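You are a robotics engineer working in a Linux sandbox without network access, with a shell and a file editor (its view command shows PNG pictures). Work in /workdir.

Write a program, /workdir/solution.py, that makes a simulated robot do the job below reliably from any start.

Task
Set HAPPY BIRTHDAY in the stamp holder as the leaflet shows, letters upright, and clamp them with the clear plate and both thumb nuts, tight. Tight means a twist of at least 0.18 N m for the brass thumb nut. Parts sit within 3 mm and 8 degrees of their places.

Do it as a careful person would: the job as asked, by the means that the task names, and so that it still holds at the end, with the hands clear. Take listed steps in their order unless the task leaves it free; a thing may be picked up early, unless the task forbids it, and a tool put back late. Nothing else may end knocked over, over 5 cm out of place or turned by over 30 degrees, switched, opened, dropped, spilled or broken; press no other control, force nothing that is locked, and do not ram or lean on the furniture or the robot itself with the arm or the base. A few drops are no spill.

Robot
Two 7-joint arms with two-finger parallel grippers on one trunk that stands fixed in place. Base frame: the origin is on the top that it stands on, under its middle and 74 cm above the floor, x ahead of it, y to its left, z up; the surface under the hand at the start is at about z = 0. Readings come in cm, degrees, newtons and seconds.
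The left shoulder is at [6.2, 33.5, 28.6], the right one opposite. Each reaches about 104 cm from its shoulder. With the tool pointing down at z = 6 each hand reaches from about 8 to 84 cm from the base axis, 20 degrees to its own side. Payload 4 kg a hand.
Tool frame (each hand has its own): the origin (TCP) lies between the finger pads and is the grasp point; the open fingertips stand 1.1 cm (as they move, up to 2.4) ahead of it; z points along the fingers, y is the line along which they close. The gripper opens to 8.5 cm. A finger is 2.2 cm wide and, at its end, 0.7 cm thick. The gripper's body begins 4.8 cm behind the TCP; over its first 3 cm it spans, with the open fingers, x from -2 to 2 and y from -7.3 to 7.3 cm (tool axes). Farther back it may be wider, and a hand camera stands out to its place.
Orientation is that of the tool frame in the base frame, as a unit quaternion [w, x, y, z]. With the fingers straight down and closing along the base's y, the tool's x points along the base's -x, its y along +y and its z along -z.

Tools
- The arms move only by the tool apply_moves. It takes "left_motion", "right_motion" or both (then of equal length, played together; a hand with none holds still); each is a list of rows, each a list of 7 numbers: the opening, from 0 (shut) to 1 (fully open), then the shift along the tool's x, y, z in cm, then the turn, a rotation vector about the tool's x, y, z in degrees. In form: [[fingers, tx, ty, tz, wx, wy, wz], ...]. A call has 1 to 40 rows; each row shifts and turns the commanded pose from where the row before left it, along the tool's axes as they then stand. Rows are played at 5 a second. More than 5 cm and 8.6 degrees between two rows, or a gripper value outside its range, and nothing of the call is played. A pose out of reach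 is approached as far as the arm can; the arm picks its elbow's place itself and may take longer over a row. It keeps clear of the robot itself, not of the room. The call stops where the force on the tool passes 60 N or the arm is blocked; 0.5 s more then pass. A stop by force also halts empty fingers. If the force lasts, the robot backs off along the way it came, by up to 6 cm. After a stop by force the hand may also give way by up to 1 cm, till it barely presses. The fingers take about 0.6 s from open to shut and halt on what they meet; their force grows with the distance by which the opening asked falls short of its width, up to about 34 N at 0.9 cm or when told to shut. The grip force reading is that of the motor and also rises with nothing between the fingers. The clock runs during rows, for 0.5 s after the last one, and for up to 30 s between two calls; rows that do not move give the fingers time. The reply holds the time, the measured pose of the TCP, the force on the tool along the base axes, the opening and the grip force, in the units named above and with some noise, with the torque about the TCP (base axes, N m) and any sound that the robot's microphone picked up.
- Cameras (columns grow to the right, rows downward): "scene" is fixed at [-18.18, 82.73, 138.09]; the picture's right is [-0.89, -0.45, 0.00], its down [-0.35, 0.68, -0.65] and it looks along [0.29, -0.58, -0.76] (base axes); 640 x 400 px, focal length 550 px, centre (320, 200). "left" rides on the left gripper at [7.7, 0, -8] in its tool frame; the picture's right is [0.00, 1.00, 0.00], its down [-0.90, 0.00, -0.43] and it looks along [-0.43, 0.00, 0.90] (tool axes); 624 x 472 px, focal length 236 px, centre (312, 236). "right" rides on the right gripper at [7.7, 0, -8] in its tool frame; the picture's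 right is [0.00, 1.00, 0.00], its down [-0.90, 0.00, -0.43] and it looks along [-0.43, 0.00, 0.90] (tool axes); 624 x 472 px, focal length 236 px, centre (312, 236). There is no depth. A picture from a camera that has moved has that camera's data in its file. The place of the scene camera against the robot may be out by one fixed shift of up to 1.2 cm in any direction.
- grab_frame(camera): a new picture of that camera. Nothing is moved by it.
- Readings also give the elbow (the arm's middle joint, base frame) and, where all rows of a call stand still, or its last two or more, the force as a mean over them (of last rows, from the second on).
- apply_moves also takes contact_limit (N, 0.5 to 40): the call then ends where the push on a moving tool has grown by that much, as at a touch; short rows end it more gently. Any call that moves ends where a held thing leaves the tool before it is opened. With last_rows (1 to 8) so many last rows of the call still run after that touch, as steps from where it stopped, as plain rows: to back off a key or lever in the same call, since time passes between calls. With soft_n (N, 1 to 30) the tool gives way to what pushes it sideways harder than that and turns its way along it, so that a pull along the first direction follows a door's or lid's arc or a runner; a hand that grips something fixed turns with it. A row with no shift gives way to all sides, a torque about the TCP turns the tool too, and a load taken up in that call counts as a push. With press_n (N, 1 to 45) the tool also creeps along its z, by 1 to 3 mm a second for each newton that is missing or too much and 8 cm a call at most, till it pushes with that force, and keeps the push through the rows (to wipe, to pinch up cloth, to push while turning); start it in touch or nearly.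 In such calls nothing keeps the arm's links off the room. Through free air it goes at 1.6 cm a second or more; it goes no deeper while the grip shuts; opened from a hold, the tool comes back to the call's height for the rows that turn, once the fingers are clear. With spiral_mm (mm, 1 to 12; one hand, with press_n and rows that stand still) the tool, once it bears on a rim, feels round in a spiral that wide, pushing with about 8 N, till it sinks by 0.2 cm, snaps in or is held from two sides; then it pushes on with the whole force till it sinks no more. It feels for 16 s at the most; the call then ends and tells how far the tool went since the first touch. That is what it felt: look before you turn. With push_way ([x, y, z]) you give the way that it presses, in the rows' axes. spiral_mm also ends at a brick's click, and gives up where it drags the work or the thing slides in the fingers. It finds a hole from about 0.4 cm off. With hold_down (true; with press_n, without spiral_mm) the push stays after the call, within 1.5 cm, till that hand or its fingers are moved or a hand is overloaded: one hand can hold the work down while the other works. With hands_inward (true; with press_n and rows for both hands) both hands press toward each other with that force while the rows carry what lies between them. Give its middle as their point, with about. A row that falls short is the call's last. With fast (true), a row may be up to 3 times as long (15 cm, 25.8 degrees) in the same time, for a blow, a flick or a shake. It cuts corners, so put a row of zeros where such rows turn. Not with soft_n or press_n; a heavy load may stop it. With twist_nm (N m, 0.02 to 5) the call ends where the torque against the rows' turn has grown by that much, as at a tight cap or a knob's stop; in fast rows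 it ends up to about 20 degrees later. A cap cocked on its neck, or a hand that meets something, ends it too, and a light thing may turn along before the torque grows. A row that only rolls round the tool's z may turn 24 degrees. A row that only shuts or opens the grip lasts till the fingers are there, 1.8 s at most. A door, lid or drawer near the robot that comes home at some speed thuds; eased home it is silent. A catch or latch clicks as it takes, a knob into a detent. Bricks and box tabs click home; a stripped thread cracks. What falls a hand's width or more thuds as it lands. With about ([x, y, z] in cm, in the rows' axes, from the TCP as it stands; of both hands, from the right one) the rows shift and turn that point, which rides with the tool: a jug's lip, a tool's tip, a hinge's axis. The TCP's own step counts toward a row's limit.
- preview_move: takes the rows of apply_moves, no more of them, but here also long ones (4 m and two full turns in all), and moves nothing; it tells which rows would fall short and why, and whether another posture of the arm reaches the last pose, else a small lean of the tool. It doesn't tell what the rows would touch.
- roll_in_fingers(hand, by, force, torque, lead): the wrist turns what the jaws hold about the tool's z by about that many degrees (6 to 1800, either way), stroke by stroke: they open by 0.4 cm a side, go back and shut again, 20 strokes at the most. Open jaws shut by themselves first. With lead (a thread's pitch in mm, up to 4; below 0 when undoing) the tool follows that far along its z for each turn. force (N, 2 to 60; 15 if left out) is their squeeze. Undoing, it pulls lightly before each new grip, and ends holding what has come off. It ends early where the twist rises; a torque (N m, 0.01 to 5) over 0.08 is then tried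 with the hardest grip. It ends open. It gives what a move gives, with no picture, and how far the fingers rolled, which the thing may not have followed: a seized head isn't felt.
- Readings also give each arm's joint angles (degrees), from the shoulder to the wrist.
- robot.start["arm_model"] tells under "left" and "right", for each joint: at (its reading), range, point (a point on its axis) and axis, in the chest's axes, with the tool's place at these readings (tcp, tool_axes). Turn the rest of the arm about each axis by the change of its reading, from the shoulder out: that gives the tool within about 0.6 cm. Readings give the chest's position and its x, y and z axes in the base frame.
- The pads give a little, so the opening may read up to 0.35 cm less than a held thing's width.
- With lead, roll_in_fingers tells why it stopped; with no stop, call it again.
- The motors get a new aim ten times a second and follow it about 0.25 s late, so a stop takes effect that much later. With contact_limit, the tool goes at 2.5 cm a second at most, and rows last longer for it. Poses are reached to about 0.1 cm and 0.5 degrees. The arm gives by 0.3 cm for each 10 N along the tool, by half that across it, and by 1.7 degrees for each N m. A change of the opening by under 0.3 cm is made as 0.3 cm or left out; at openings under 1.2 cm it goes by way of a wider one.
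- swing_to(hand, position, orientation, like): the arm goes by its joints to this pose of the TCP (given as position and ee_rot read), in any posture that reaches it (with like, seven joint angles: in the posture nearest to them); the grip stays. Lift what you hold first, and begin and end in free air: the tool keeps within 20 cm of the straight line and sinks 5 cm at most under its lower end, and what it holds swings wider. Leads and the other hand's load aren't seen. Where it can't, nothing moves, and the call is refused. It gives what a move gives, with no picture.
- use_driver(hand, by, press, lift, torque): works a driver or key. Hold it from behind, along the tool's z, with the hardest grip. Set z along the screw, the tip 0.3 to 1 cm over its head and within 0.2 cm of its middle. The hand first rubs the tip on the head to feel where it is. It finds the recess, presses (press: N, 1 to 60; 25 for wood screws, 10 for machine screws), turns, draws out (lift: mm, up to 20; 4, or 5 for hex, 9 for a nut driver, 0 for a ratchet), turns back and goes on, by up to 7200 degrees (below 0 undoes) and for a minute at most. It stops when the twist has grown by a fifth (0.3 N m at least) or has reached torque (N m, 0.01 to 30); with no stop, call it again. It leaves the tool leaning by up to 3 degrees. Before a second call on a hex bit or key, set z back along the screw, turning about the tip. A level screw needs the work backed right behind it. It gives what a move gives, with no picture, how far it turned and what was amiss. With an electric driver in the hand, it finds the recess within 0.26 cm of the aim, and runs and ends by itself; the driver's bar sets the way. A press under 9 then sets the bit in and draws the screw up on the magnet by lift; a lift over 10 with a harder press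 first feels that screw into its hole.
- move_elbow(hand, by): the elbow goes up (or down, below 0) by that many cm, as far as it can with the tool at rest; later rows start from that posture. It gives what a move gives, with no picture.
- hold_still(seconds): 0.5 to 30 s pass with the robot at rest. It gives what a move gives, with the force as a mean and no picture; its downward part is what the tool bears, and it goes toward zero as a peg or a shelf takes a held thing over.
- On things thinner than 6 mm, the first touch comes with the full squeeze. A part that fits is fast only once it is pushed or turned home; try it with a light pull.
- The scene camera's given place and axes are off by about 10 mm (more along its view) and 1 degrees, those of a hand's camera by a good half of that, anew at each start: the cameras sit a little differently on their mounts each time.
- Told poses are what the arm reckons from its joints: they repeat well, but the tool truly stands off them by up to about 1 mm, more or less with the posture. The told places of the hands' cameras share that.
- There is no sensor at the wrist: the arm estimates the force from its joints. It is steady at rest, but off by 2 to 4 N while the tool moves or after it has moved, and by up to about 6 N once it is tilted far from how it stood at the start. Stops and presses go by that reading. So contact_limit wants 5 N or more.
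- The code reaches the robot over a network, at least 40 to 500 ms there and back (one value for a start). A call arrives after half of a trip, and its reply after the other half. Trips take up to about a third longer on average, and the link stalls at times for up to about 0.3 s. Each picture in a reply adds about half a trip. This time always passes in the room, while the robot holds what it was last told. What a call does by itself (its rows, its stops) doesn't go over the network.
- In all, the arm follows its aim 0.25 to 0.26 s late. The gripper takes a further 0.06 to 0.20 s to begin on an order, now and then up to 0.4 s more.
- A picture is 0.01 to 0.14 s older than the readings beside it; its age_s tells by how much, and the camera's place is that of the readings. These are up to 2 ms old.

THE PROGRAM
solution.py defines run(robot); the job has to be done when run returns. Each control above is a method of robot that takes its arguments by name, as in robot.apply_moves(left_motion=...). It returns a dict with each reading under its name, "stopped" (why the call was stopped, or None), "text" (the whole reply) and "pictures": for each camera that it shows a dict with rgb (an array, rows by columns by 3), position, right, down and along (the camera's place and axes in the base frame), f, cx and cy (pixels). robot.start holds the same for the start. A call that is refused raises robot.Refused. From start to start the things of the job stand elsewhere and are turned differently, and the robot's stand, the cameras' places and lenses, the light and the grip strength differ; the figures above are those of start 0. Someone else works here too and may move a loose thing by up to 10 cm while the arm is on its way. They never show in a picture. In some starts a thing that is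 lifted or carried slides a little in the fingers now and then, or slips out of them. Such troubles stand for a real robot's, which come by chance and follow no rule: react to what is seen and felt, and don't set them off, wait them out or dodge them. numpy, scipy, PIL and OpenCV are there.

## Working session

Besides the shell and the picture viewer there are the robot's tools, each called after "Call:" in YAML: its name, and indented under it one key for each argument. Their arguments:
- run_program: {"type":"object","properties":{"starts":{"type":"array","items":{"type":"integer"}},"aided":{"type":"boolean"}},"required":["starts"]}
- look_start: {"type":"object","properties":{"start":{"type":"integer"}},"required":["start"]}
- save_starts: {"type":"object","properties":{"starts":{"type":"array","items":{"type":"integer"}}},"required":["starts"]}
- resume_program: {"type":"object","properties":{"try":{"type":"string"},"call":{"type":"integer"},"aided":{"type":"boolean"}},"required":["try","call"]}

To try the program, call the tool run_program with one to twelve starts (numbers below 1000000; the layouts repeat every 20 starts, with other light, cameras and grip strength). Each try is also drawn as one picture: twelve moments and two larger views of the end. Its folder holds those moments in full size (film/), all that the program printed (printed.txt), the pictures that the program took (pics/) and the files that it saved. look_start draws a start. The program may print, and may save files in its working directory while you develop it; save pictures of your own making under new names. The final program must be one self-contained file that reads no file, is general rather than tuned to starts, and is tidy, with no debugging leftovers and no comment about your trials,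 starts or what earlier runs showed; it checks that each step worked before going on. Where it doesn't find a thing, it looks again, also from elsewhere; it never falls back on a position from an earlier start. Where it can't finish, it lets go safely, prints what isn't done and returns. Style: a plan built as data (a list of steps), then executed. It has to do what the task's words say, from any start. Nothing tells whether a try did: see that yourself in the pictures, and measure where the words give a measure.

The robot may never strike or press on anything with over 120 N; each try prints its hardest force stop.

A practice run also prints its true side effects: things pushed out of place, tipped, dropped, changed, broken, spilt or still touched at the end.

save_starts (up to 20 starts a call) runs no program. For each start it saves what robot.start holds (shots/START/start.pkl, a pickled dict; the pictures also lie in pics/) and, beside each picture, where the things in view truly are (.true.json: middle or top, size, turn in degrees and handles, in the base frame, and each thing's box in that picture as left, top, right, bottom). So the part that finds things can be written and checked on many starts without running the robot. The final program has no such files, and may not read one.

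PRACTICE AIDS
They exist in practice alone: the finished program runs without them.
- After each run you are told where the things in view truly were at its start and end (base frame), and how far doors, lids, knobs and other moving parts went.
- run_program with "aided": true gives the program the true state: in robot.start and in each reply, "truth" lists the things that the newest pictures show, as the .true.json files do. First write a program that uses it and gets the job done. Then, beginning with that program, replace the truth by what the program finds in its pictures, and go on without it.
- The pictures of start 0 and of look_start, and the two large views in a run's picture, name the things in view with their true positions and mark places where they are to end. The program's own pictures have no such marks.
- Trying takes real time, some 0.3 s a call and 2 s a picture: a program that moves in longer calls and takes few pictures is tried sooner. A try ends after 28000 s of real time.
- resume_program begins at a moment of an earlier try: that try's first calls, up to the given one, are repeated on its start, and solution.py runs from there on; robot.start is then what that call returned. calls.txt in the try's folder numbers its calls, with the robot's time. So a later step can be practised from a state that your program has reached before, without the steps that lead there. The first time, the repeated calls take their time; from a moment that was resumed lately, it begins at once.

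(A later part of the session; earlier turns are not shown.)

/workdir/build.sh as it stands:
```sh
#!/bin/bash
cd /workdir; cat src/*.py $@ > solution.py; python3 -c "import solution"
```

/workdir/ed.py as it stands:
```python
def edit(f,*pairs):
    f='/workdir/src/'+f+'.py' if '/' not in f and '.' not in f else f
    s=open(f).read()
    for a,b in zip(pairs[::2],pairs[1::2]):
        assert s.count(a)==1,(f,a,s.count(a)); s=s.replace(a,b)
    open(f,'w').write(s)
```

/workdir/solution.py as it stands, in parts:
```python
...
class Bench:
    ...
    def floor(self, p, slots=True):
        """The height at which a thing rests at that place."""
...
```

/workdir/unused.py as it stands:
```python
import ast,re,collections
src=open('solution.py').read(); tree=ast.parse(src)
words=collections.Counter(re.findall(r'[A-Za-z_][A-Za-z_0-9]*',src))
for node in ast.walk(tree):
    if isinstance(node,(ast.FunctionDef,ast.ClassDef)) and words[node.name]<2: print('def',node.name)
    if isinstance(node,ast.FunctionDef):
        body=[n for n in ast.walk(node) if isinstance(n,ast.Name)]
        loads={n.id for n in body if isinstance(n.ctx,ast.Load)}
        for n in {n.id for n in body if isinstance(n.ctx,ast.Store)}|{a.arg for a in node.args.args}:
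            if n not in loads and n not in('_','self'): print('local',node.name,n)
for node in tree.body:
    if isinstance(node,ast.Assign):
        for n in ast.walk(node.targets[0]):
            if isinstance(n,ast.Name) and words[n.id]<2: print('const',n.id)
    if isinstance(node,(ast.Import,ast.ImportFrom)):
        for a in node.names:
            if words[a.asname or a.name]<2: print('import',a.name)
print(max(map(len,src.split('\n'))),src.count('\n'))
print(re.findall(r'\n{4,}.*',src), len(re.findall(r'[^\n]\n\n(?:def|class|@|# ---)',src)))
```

View /workdir/runs/031_start6077/film.png

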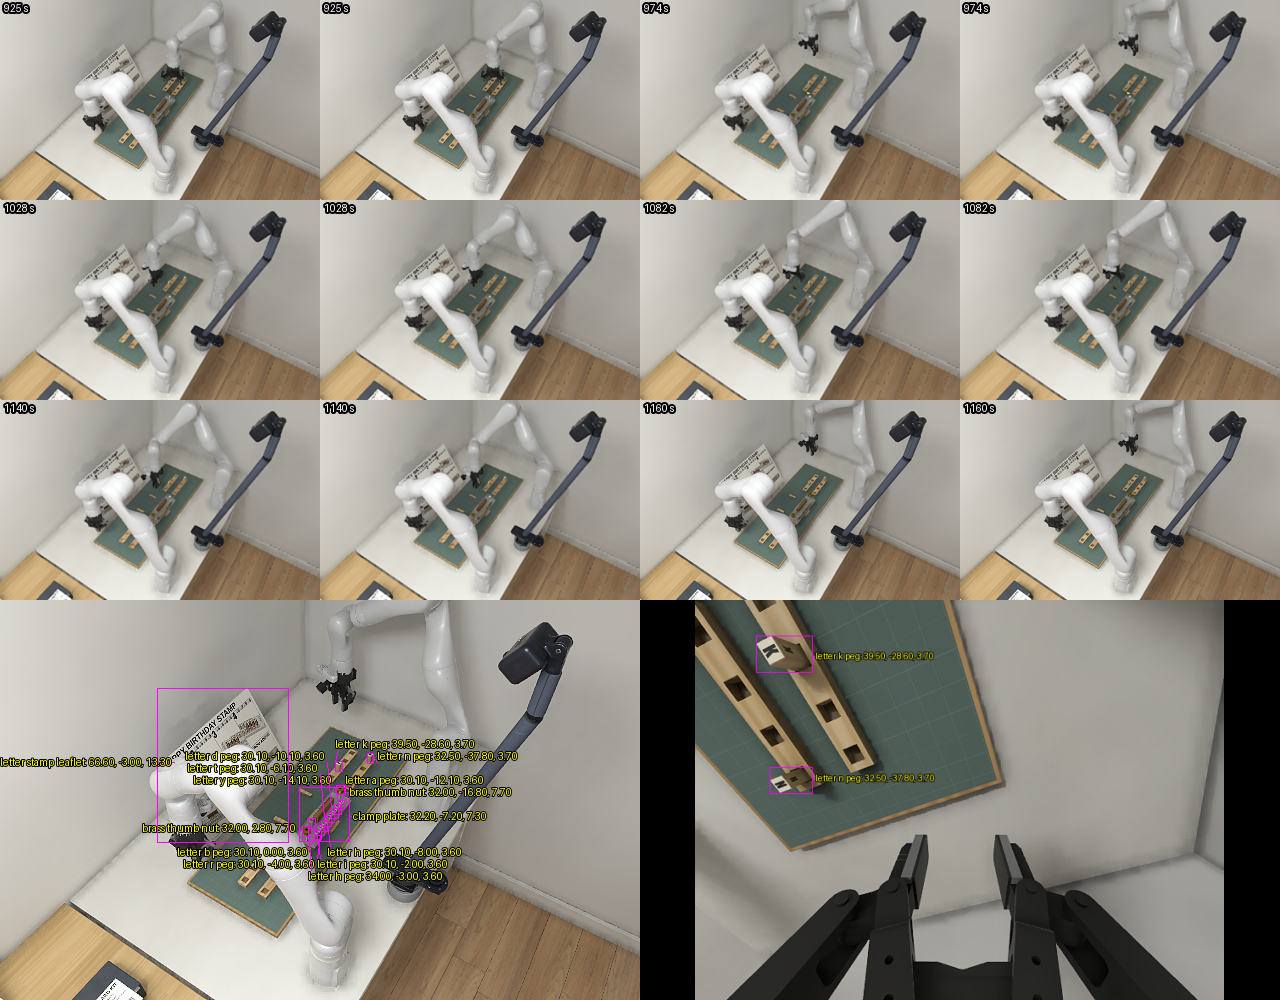

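```bash
cd /workdir && python3 - <<'E'
from ed import edit
edit('f_plan', '''            drop = min(bench.floor(track[0], slots=False), bench.board) - bench.floor(track[-1] + 2 * ahead, slots=False)
            if clear.min() < min(clear[0] - 0.1, 1.5) or drop > 0.1:
''', '''            level, beyond = (bench.floor(point, slots=False) for point in (track[0], track[-1] + 2 * ahead))
            if clear.min() < min(clear[0] - 0.1, 1.5) or beyond < min(level, bench.board) - 0.1:
''')
E
./build.sh && python3 unused.py; awk 'length>120{print FILENAME": "FNR": "length}' solution.py; wc -l src/*.py; cat src/g_job.py | head -330
```

```text
def __matmul__
def __add__
120 2197
[] 8
   262 src/a_geom.py
   190 src/b_view.py
    96 src/c_holder.py
   113 src/d1_labels.py
    97 src/d2_parts.py
   173 src/d3_fallen.py
   233 src/d4_bench.py
   231 src/e_arm.py
   221 src/f_plan.py
   581 src/g_job.py
  2197 total


# ---------------------------------------------------------------- the job

STROKE = 200.0                                     # how far the wrist turns a nut with one grip


class Job:
    """The steps of the job. Each raises Trouble when it did not work out, and may then be tried again."""

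    def __init__(self, robot):
        self.arms = Arms(robot)
        self.bench = self.planner = None
        self.holder = {}           # the holder as each arm reckons it
        self.load = None           # the way of the thing that is in a hand
        self.parked = set()
        self.turns = {STUD_Y: 0.0, -STUD_Y: 0.0}          # how far the nut on each stud has been turned

    # ---- moving about

    def travel(self, hand, goal, gap=None, without=None):
        self.park(OTHER[hand])
        self.parked.discard(hand)
        path = self.planner.route(hand, self.arms.aim[hand], goal, without)
        self.arms.go(hand, *path, goal, gap=gap, **({} if self.load else BRISK))

    def park(self, hand):
        if hand not in self.parked:
            rest = Aim(self.bench.holder.out([17, SIDE[hand] * 38, 13]), -SIDE[hand] * 70)
            self.arms.go(hand, *self.planner.route(hand, self.arms.aim[hand], rest), **BRISK)
            if self.arms.elbow(hand, self.arms.joints(hand))[1] > 15:
                self.arms.raise_elbow(hand)
            self.parked.add(hand)

    def carried(self, view):
        return Thing(self.load.thing.name, view.tool @ self.load.held).boxes if self.load else []

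    def look(self, hand):
        view = self.arms.look(hand)
        return view, self.bench.notice(view)

    def look_from(self, hand, aim):
        """A picture from a pose, or None if the arm can't go there."""
        if self.planner.effort(hand, aim) == np.inf or room(aim, FULL_GAP, self.bench.obstacles()) < 0.5:
            return None
        self.park(OTHER[hand])
        if not self.arms.can_follow(hand, self.planner.route(hand, self.arms.aim[hand], aim)):
            return None
        self.travel(hand, aim, gap=FULL_GAP)
        view = self.look(hand)[0]
        if not any(thing.name == PLATE for thing in self.bench.things):
            self.bench.notice_plate(view)
        return view

    # ---- finding things

    def find_holder(self):
        arms = self.arms
        arms.raise_elbow("right")
        arms.go("right", Aim(np.array([40.0, -32.0, 21.0]), 70.0), **BRISK)
        for place, yaw in (((35, 2, 26), -150), ((35, 12, 28), -90), ((30, -4, 30), -130)):
            aim = Aim(np.array(place, float), yaw)
            arms.go("left", aim, aim, **BRISK)
            holder, score = spot_holder(arms.look("left"), (28, 0, HOLDER_TOP), (14, 20), np.arange(-40, 41, 4.0))
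            if score > 0.4:
                self.bench = Bench(holder)
                self.planner = Planner(arms, self.bench)
                arms.elbow_bound = holder.p[1] - ELBOW_WIDTH
                return
        raise Trouble("the holder is not in sight")

    def calibrate(self, hand):
        """Look at the holder from all round, to learn how the camera truly sits on the hand."""
        arms, holder, side = self.arms, self.bench.holder, SIDE[hand]
        outward, views = azimuth(holder.p - arms.shoulder[hand]), []
        self.park(OTHER[hand])
        for twist, lean, height, back in ((-80, 0, 12, 3), (-40, 0, 9.5, 0), (-30, 18, 14, -2), (30, -22, 11, 3),
                                          (90, 0, 11, 3)):
            aims = [Aim(holder.p + height * UP - back * turn("z", outward + side * twist)[:, 0],
                        outward + side * twist, tilt) for tilt in (lean, -lean, 0)]
            aim = next((aim for aim in aims if arms.strain(hand, aim) < 0.6), None)
            if aim is not None and arms.can_follow(hand, [aim]):
                self.travel(hand, aim, gap=FULL_GAP)
                views.append(arms.look(hand))
        arms.mount[hand], self.holder[hand] = calibrate(views, holder)
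        self.bench.holder = self.holder[hand]

    def survey(self, hand, x=12.0, ys=(4, 13, 22, 31, 40), twist=-90.0):
        """Look over one half of the board."""
        views = []
        for y in ys:
            p = self.bench.holder.out([x, SIDE[hand] * y, 13.0])
            outward = azimuth(p - self.arms.shoulder[hand])
            view = self.look_from(hand, Aim(p, outward + np.clip(SIDE[hand] * twist - outward, -95, 95)))
            if view is not None:
                views.append(view)
        if self.bench.leaflet_reach[SIDE[hand]] == WORK_WIDTH:
            self.bench.notice_leaflet(views, SIDE[hand])
        self.bench.notice_fallen(views)

    def find(self, name):
        """The loose things of a name. If none is known, look again from elsewhere, and stand up what has fallen."""
        kind = FALLEN_PEG if name in TEXT else FALLEN_NUT if name == NUT else None
        rounds = [(12, (2, 12, 22, 32, 41), -90), (18, (44, 33, 22, 11, 0), 90), (2, (0, 11, 22, 33, 44), 0)]
        searches = [(hand, *stops) for stops in rounds for hand in sorted(HANDS, key=lambda h: h in self.parked)]
        for _ in range(len(searches) + 8):
            if self.bench.named(name):
                return self.bench.named(name)
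            if self.bench.named(kind):
                self.stand_up(self.bench.named(kind)[-1])
            elif searches:
                self.survey(*searches.pop(0))
        raise Trouble(f"no {name} is in sight")

    def inspect(self, place):
        """Look at a place from near and from several sides, for what has fallen over there."""
        hand = min(HANDS, key=lambda hand: np.linalg.norm(place - self.arms.shoulder[hand]))
        outward, views = azimuth(place - self.arms.shoulder[hand]), []
        yaws = outward + SIDE[hand] * np.array([-80, 0, 80])
        shifts = ((0, 0), (-4, 0), (0, 5), (0, -5), (-4, 5), (-4, -5), (-8, 0), (-12, 0), (0, 9), (0, -9))
        for yaw in yaws if abs(yaws[0] - self.arms.aim[hand].yaw) < 80 else yaws[::-1]:
            ahead, left = turn("z", yaw)[:, :2].T
            for forth, aside in shifts:
                view = self.look_from(hand, Aim(place + forth * ahead + aside * left, yaw).at_height(12.0))
                if view is not None:
                    views.append(view)
                    break
        self.bench.forget(self.bench.near(place, 4.0, *FALLEN))
        self.bench.notice_fallen(views)

    # ---- carrying

    def hover(self, aim):
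        return aim.raised(3.4 + 0.07 * max(aim.lean, 0))

    def holding(self):
        return self.load is not None and abs(self.arms.gap(self.load.hand) - self.load.width) < 0.3

    def take(self, way):
        """Go to a thing, make sure that it is still there, grip it and lift it."""
        arms, hand, thing, planner = self.arms, way.hand, way.thing, self.planner
        self.park(OTHER[hand])
        there = planner.route(hand, arms.aim[hand], self.hover(way.pick), thing)
        onward = planner.route(hand, way.pick, way.place, thing)
        planner.shunned += [(hand, way.pick), (hand, way.place)]
        if not arms.can_follow(hand, [*there, way.pick, *onward]):
            raise Trouble("the arm can't follow the planned path")
        self.travel(hand, self.hover(way.pick), gap=way.gap, without=thing)
        del planner.shunned[-1]
        if not self.still_there(thing, *self.look(hand)):
            self.bench.forget([thing])
            raise Trouble(f"the {thing.name} is no longer where it was seen")
        aim = Aim.of(thing.frame @ way.held.inverse(), way.pick.yaw)
        if aim.differs(way.pick, 0.7, 8) or room(aim, way.gap, self.bench.obstacles(thing)) < 0:
            raise Trouble(f"the {thing.name} or its neighbours have been moved")
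        if not arms.move(hand, aim.at_height(arms.aim[hand].p[2]), aim, stride=1.0, contact_limit=9):
            raise Trouble(f"the fingers met something on the way down to the {thing.name}")
        offset = arms.tool(hand).into(aim.p) * (1, 0, 1)
        self.bench.forget([thing])
        if abs(arms.grip(hand, 0.0) - way.width) > 0.3:
            arms.grip(hand, way.gap)
            arms.go(hand, self.hover(aim), stride=1.5)
            self.look(hand)
            raise Trouble(f"the fingers did not close on the {thing.name}")
        self.load = replace(way, held=way.held.shifted(offset))
        arms.go(hand, aim.raised(2.0), stride=1.0, contact_limit=20)
        del planner.shunned[-1]

    def still_there(self, thing, view, shown):
        if thing.name in FALLEN:
            share, area = Shadow(view, self.bench, thing.name, thing.middle, thing).agreement(thing)
            return share > 0.4 or area < 1.0
        if thing.name == PLATE and self.bench.on_holder(thing):
            return shows_handle(view, thing.frame)
        if thing.name == PLATE:
            thing.frame, share = fit_plate(view, thing.frame, (0.3, 0.3, 0.1, 0.2, 0.001, 2), (6, 4, 2, 1.5),
                                           self.bench.standing(thing))
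            return share > 0.6
        return thing in shown

    def bring(self, goal, height):
        """Carry the load to some height over its goal, and see there how it sits in the fingers."""
        way = self.load
        self.travel(way.hand, self.aim_at(goal).raised(height))
        view = self.arms.look(way.hand)
        if not self.holding():
            raise Trouble(f"the {way.thing.name} has slipped out of the fingers")
        self.load = replace(way, held=refit_held(view, way))
        self.bench.notice(view, self.carried(view))
        return view

    def aim_at(self, goal):
        return Aim.of(goal @ self.load.held.inverse(), self.load.place.yaw)

    def lower(self, aim, slowly):
        """Go down to a pose, slowly over the last stretch, until the load bears. Gives the height that is left."""
        hand = self.load.hand
        heights = np.linspace(slowly, -0.35, round((slowly + 0.35) / 0.25) + 1)
        self.arms.move(hand, aim.at_height(self.arms.aim[hand].p[2]), *map(aim.raised, heights),
                       stride=0.8, contact_limit=7)
        if not self.holding():
            raise Trouble(f"the {self.load.thing.name} has slipped out of the fingers")
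        return self.arms.tool(hand).p[2] - aim.p[2]

    def seat(self, goal, depth):
        """Lower the load into or onto its place, feeling for the way if it catches. Tells whether it is home."""
        hand, aim, slack = self.load.hand, self.aim_at(goal), min(depth / 2, 0.6)
        if room(aim, self.load.width, self.bench.obstacles()) < -0.1:
            return False
        for yaw in (0.0, 0.6):
            if self.lower(replace(aim, yaw=aim.yaw + yaw), depth + 0.25) > slack:
                self.arms.feel(hand, 0.3)
            if self.arms.tool(hand).p[2] - aim.p[2] < slack:
                return True
            self.arms.go(hand, self.arms.aim[hand].at_height(aim.p[2] + depth + 1.2), stride=1.0)
        return False

    def release(self):
        """Open the fingers and draw them up."""
        way, self.load = self.load, None
        self.arms.grip(way.hand, way.gap)
        aim = self.arms.aim[way.hand]
        self.arms.go(way.hand, aim.raised(1.0), aim.raised(2.0), self.hover(aim), self.hover(aim), stride=2.0)

    def put_down(self):
        """Put the load down at its goal on the open board, and look how it stands."""
        way = self.load
        self.bring(way.goal, 3.0)
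        aim = self.aim_at(way.goal)
        if room(aim, way.gap, self.bench.obstacles()) < -0.3 or self.lower(aim, 0.75) > 1.0:
            raise Trouble(f"there is no room to put the {way.thing.name} down")
        self.release()
        thing = Thing(way.thing.name, way.goal)
        if way.goal.tilt > 45 or thing.name == PLATE:
            self.bench.loose.append(thing)
            return
        shown = self.look(way.hand)[1] if thing.size == PEG_SIZE else []
        if all(np.linalg.norm(other.middle - thing.middle) > 1.5 for other in shown):
            self.inspect(thing.middle)

    def way_aside(self, thing):
        """A way to a free spot that turns a peg so that it can be taken by its front and back."""
        return self.planner.upright(self.planner.picks(thing), (0, 25, -25, 50, -50))

    def nudge(self, thing, hand, start, end):
        """Push a thing gently along with the shut fingertips, and look how it lies then."""
        self.planner.shunned.append((hand, start))
        self.travel(hand, self.hover(start), gap=0.0)
        self.arms.move(hand, start, end, stride=0.5, contact_limit=7)
        self.arms.go(hand, self.hover(self.arms.aim[hand]), stride=1.5)
        self.inspect(thing.middle + end.p - start.p)

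    def make_room(self, thing):
        """When no grasp will do: move the nearest of the job's pegs and nuts away, or else
        push a thing that can't topple toward the open. Then report the trouble."""
        def distance(other):
            return np.linalg.norm(other.frame.p - thing.middle)

        near = [other for other in self.bench.loose
                if other is not thing and other.name in {*TEXT, NUT} and distance(other) < 9]
        way = next(filter(None, map(self.way_aside, sorted(near, key=distance))), None)
        shove = self.planner.shove(thing) if way is None and thing.name in (NUT, *FALLEN) else None
        if way is not None:
            self.take(way)
            self.put_down()
        elif shove is not None:
            self.nudge(thing, *shove)
        raise Trouble(f"there was no room to grasp the {thing.name}")

    def set_aside(self, thing):
        self.take(self.way_aside(thing) or self.make_room(thing))
        self.put_down()

    def stand_up(self, thing):
        """One move toward standing a fallen thing up. If that is too far to turn it, or if it is hemmed in,
        it is first laid down in the open. Of two that touch, the one that is easier to get at goes first."""
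        self.inspect(thing.middle)
        planner, things = self.planner, self.bench.near(thing.middle, 4.0, thing.name)
        picks = [planner.open_picks(other) for other in sorted(things, key=lambda other: -other.middle[2])]
        plans = (functools.partial(planner.upright, most=2.6), planner.laid_down, planner.moved_clear)
        if things:
            ways = (plan(choice) for plan in plans for choice in picks)
            self.take(next(filter(None, ways), None) or self.make_room(things[0]))
            self.put_down()

    def clear_holder(self):
        """Take away what has fallen onto the holder."""
        for thing in [thing for thing in self.bench.loose if thing.name != PLATE and self.bench.on_holder(thing)]:
            (self.stand_up if thing.name in FALLEN else self.set_aside)(thing)

    def recover(self):
        """After trouble: get the hands clear, and put down what is still held or look where it has fallen."""
        arms, way = self.arms, self.load
        for hand in HANDS:
            if arms.aim[hand].p[2] < TRAVEL_HEIGHT - 5:
                arms.go(hand, arms.aim[hand].at_height(TRAVEL_HEIGHT - 3), stride=1.5)
        if self.holding():
            back = replace(way, goal=way.pick.frame @ way.held, place=way.pick)
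            picks = [replace(way, pick=arms.aim[way.hand].at_height(TRAVEL_HEIGHT), cost=0.0)]
            way.thing.frame = picks[0].pick.frame @ way.held
            if way.thing.name == PLATE:
                self.load = back
            else:
                plan = self.planner.laid_down if way.goal.tilt > 45 else self.planner.upright
                self.load = plan(picks) or back
            self.put_down()
        elif way is not None:
            self.load = None
            self.trace_lost(way)

    def trace_lost(self, way):
        """Look for what has slipped out of the fingers. A plate or nut that was right over its place
        is expected there, which the next step checks."""
        place = self.arms.aim[way.hand].at_height(self.bench.board + 1).p
        there = Thing(way.thing.name, way.goal)
        if there.size == PEG_SIZE or not self.bench.on_holder(there) or np.linalg.norm((place - way.goal.p)[:2]) > 1.0:
            self.inspect(place)
        elif there.name == PLATE:
            self.bench.loose.append(there)
        else:
            self.expect_nut(np.sign(self.bench.holder.into(place)[1]) * STUD_Y, way.goal)

    def let_go(self):
        """As a last resort, lower what is held until it bears, and open the fingers."""
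        if self.load is not None:
            hand = self.load.hand
            self.arms.move(hand, self.arms.aim[hand].at_height(fingertip(0.0)), stride=0.5, contact_limit=7)
            self.release()

    # ---- the letters
```

```bash
cd /workdir && sed -n '331,$p' src/g_job.py
```

```text
    def in_holder(self, hand, x, y, z, yaw=0.0):
        return self.holder[hand] @ level([x, y, z], yaw)

    def follow_holder(self, view):
        """Measure the holder anew, since it has a little play and the arm's errors vary with its posture."""
        others = [box for thing in self.bench.things for box in thing.boxes] + self.carried(view)
        holder = refit_holder(view, self.holder[view.hand], others)
        if holder is not None:
            self.bench.holder = self.holder[view.hand] = holder

    def seated(self, hand, slot, yaw=0.0):
        return self.in_holder(hand, slot.x, slot.y, PEG_SIZE[2] - SLOT_DEPTH, yaw)

    def best_way(self, things, goals):
        ways = [self.planner.best(self.planner.picks(thing), goals) for thing in things]
        return min(filter(None, ways), key=lambda way: way.cost, default=None)

    def way_to_slot(self, slot):
        """A way for a peg into its slot. A peg that stands awkwardly is first moved to where it doesn't."""
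        goals = [self.seated("left", slot, yaw) for yaw in ((0, 180) if slot.letter == "I" else (0,))]
        for most in (1.8, 3.0, np.inf):
            pegs = self.find(slot.letter)
            way = self.best_way(pegs, goals)
            if way is not None and way.cost < most:
                return way
            self.set_aside(pegs[0])
        raise Trouble(f"no grasp brings the {slot.letter} into its slot")

    def set_letter(self, slot):
        if slot not in self.bench.placed:
            self.clear_holder()
            way = self.way_to_slot(slot)
            self.take(way)
            yaw = 180.0 * (abs(wrap(way.goal.yaw - self.bench.holder.yaw)) > 90)
            self.follow_holder(self.bring(self.seated(way.hand, slot, yaw), 4.6))
            goal = self.seated(way.hand, slot, yaw)
            if not self.seat(goal, SLOT_DEPTH - RUBBER_SIZE[2]):
                raise Trouble(f"the {slot.letter} does not go into its slot")
            self.bench.placed[slot] = Thing(slot.letter, goal)
            self.release()
            if not self.letter_faults(way.hand, [slot]):
                return
        self.mend_letter(slot)

    def letter_faults(self, hand, slots):
        """What a new picture shows to be wrong in each of some slots: "missing", "wrong" or "proud"."""
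        view, faults = self.arms.look(hand), {}
        self.follow_holder(view)
        for slot in slots:
            home = self.seated(hand, slot)
            readings = [read_label(view, home.shifted(height * UP)) for height in (0, 0.5, 1.0)]
            letter, frame, misfit = min(readings, key=lambda reading: reading[2])
            turned = abs(wrap(frame.yaw - home.yaw))
            if misfit > 0.45:
                faults[slot] = "missing"
            elif letter != slot.letter or (min(turned, 180 - turned) if letter in "HI" else turned) > 8:
                faults[slot] = "wrong"
            elif np.linalg.norm(view.hit(view.project(frame.p), home.p[2]) - home.p) > 0.19:
                faults[slot] = "proud"
        return faults

    def mend_letter(self, slot):
        """Look into a slot from near. A peg that stands proud is pressed home, a wrong one is taken out."""
        arms, hand = self.arms, HANDS[int(slot.y < 0)]
        home = self.seated(hand, slot)
        over = Aim(home.p + 5.0 * UP, self.bench.holder.yaw - 90 * SIDE[hand])
        self.travel(hand, over, gap=FULL_GAP / 2)
        faults = self.letter_faults(hand, [slot])
        if faults.get(slot) == "proud":
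            arms.grip(hand, 0.0)
            arms.move(hand, over.at_height(home.p[2] + fingertip(0.0) - 0.4), stride=0.25, contact_limit=12)
            arms.go(hand, over, stride=2.0)
            arms.grip(hand, FULL_GAP / 2)
            faults = self.letter_faults(hand, [slot])
        if faults:
            del self.bench.placed[slot]
            self.inspect(home.p - PEG_SIZE[2] / 2 * UP)
            raise Trouble(f"the peg in the slot for {slot.letter} was {faults[slot]}")

    def check_letters(self):
        """Read the whole text once more, and mend what has been disturbed."""
        for slot in SLOTS:
            if slot not in self.bench.placed:
                self.set_letter(slot)
        self.clear_holder()
        for hand in sorted(HANDS, key=lambda hand: hand in self.parked):
            over = Aim(self.bench.holder.out([0, 1.5 * SIDE[hand], 8.0]), self.bench.holder.yaw - 90 * SIDE[hand])
            self.travel(hand, over, gap=FULL_GAP)
            for slot in self.letter_faults(hand, [slot for slot in SLOTS if HANDS[int(slot.y < 0)] == hand]):
                self.mend_letter(slot)

    # ---- the plate and the nuts

    def plate_home(self, hand, yaw=0.0):
        return self.in_holder(hand, 0, 0, PLATE_HEIGHT, yaw)

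    def lay_plate(self):
        if PLATE in self.bench.placed:
            return
        plates = self.find(PLATE)
        way = self.best_way(plates, [self.plate_home("left", yaw) for yaw in (0, 180)]) or self.make_room(plates[0])
        self.take(way)
        yaw = 180.0 * (abs(wrap(way.goal.yaw - self.bench.holder.yaw)) > 90)
        self.bring(way.thing.frame, 3.0)
        self.follow_holder(self.bring(self.plate_home(way.hand, yaw), 3.2))
        goal = self.plate_home(way.hand, yaw)
        if not self.seat(goal, STUD_HEIGHT - PEG_SIZE[2] + SLOT_DEPTH):
            raise Trouble("the plate does not go over the studs")
        self.arms.feel(way.hand, 0.2)              # off centre, the plate can hang on the studs just over the pegs
        self.bench.placed[PLATE] = Thing(PLATE, goal)
        self.release()
        if not shows_handle(self.arms.look(way.hand), goal):
            del self.bench.placed[PLATE]
            raise Trouble("the plate does not lie on the pegs")

    def on_stud(self, hand, stud, bottom, yaw=0.0):
        return self.in_holder(hand, 0, stud, bottom + NUT_HEIGHT, yaw)

    def start_nut(self, stud):
        """Put a nut over a stud, down to where the thread takes."""
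        bottom, nuts = STUD_HEIGHT - NUT_SLIP, self.find(NUT)
        goals = [self.on_stud("left", stud, bottom, yaw) for yaw in range(0, 360, 30)]
        way = self.best_way(nuts, goals) or self.make_room(nuts[0])
        self.take(way)
        yaw = way.goal.yaw - self.bench.holder.yaw
        self.follow_holder(self.bring(self.on_stud(way.hand, stud, bottom, yaw), 2.5))
        goal = self.on_stud(way.hand, stud, bottom, yaw)
        if not self.seat(goal, NUT_SLIP):
            raise Trouble("the nut does not go over the stud")
        self.expect_nut(stud, goal)
        self.release()

    def expect_nut(self, stud, frame):
        self.bench.placed[stud], self.turns[stud] = Thing(NUT, frame), 0.0

    def see_nut(self, hand, stud):
        """Check in a picture that the nut on a stud is as far down as its count of turns says."""
        view = self.arms.look(hand)
        self.follow_holder(view)
        fits = [fit_nut(view, self.on_stud(hand, stud, bottom), (0.05, 0.05, 0.5), bore=False)
                for bottom in np.arange(STUD_HEIGHT - 1.8, STUD_HEIGHT + 0.1, 0.3)]
        frame, share = max(fits, key=lambda fit: fit[1])
        turns = (self.on_stud(hand, stud, STUD_HEIGHT - NUT_SLIP).p[2] - frame.p[2]) / THREAD_LEAD
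        if share < 0.5 and self.turns[stud] < 1:
            del self.bench.placed[stud]
            raise Trouble("there is no nut on the stud")
        if share > 0.5 and turns < self.turns[stud] - 2.5:
            self.turns[stud] = max(turns, 0.0)
            raise Trouble("the nut has not followed the fingers")

    def reach_nut(self, stud):
        """Bring a hand's open fingers round the nut on a stud. Gives the hand and the yaw at which strokes begin."""
        arms, place = self.arms, self.bench.placed[stud].frame.p
        hand = min(HANDS, key=lambda hand: abs(np.linalg.norm(place - arms.shoulder[hand]) - 45))
        over = Aim(place, azimuth(place - arms.shoulder[hand]) + STROKE / 2).at_height(TRAVEL_HEIGHT - 1)
        self.travel(hand, over, gap=NUT_GAP)
        self.see_nut(hand, stud)
        nut = self.on_stud(hand, stud, STUD_HEIGHT - NUT_SLIP - THREAD_LEAD * self.turns[stud])
        aim = replace(over, p=nut.p + (fingertip(NUT_FLATS) - 1.25) * UP)
        arms.go(hand, aim.at_height(over.p[2]), aim, stride=0.8, contact_limit=9)
        return hand, aim.yaw

    def leave_nut(self, hand, stud):
        self.arms.go(hand, self.arms.aim[hand].at_height(TRAVEL_HEIGHT - 1), stride=1.5)
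        self.see_nut(hand, stud)

    def run_nut_down(self, stud):
        """Turn a nut lightly until it touches the plate."""
        if stud not in self.bench.placed:
            self.start_nut(stud)
        (hand, yaw), arms, stopped = self.reach_nut(stud), self.arms, False
        while not stopped and self.turns[stud] < NUT_TURNS - 0.05:
            arms.go(hand, Aim(arms.aim[hand].p, yaw), **BRISK)
            angle, stopped = arms.screw(hand, min(STROKE, 360 * (NUT_TURNS - self.turns[stud])))
            self.turns[stud] += max(angle, 5.0) / 360
        self.leave_nut(hand, stud)
        if self.turns[stud] < NUT_TURNS - 1.0:
            raise Trouble("the nut sticks high over the plate")

    def tighten_nut(self, stud):
        """Turn a nut with the hardest grip until it stands, and check the twist that it bears."""
        if self.turns[stud] < NUT_TURNS - 1.0:
            self.run_nut_down(stud)
        (hand, yaw), arms = self.reach_nut(stud), self.arms
        for _ in range(4):
            arms.go(hand, Aim(arms.aim[hand].p, yaw), **BRISK)
            twist = arms.wring(hand, STROKE)
            if twist >= TIGHT:
                return self.leave_nut(hand, stud)
        raise Trouble("the nut does not get tight")

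    def withdraw(self):
        for hand in HANDS:
            self.park(hand)


# ---------------------------------------------------------------- the plan

@dataclass(frozen=True)
class Step:
    title: str
    action: object
    arguments: tuple = ()
    tries: int = 12


PLAN = [
    Step("find the holder", Job.find_holder, tries=2),
    *[step for hand in HANDS for step in (
        Step(f"set the {hand} camera right", Job.calibrate, (hand,), tries=3),
        Step(f"look over the {hand} half of the board", Job.survey, (hand,), tries=3))],
    *[Step(f"set letter {k + 1}, {slot.letter}", Job.set_letter, (slot,)) for k, slot in enumerate(SLOTS)],
    Step("check the text", Job.check_letters),
    Step("lay the plate over the studs", Job.lay_plate),
    # The studs stand beyond the pegs, so tightening one nut alone would lever the plate off the other stud.
    *[Step(f"run the {side} nut down onto the plate", Job.run_nut_down, (SIDE[side] * STUD_Y,)) for side in SIDE],
    *[Step(f"{verb} the {side} nut", Job.tighten_nut, (SIDE[side] * STUD_Y,), tries=4)
      for verb in ("tighten", "re-tighten") for side in SIDE],
    Step("take the hands clear", Job.withdraw, tries=2)]


def attempt(robot, title, action, *arguments):
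    """Tell whether an action worked out. A refused call or a fit that breaks down counts as trouble too."""
    try:
        action(*arguments)
    except (Trouble, robot.Refused, ValueError, cv2.error) as trouble:
        print(f"{title}: {trouble}")
        return False
    return True


def carry_out(robot, job, step):
    """Try a step until it works out, getting clear after each failure. Tells whether it did."""
    for _ in range(step.tries):
        if attempt(robot, step.title, step.action, job, *step.arguments):
            return True
        if not any(attempt(robot, "getting clear", job.recover) for _ in range(3)):
            attempt(robot, "letting go", job.let_go)
    return False


def run(robot):
    job = Job(robot)
    for number, step in enumerate(PLAN):
        if not carry_out(robot, job, step):
            if job.bench is not None:
                attempt(robot, "taking the hands clear", job.withdraw)
            print("Not done:", "; ".join(later.title for later in PLAN[number:]))
            return
    print("HAPPY BIRTHDAY is set and clamped.")
```

```bash
cd /workdir && python3 - <<'E'
from ed import edit
edit('g_job', '''        """When no grasp will do: move the nearest of the job's pegs and nuts away, or else
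        push a thing that can't topple toward the open. Then report the trouble."""
''', '''        """When no grasp will do: move the nearest of the job's pegs and nuts away, or else push the thing itself
        toward the open, if it can't topple. Then report the trouble."""
''')
E
./build.sh && python3 unused.py && cp solution.py solution_v3.txt && md5sum solution.py && grep -nE "truth|open\(|pickle|DBG|TODO|dev" solution.py | head
```

```text
def __matmul__
def __add__
120 2197
[] 8
dce4d2d362245b98dc70ec5daffe3de5  solution.py
```

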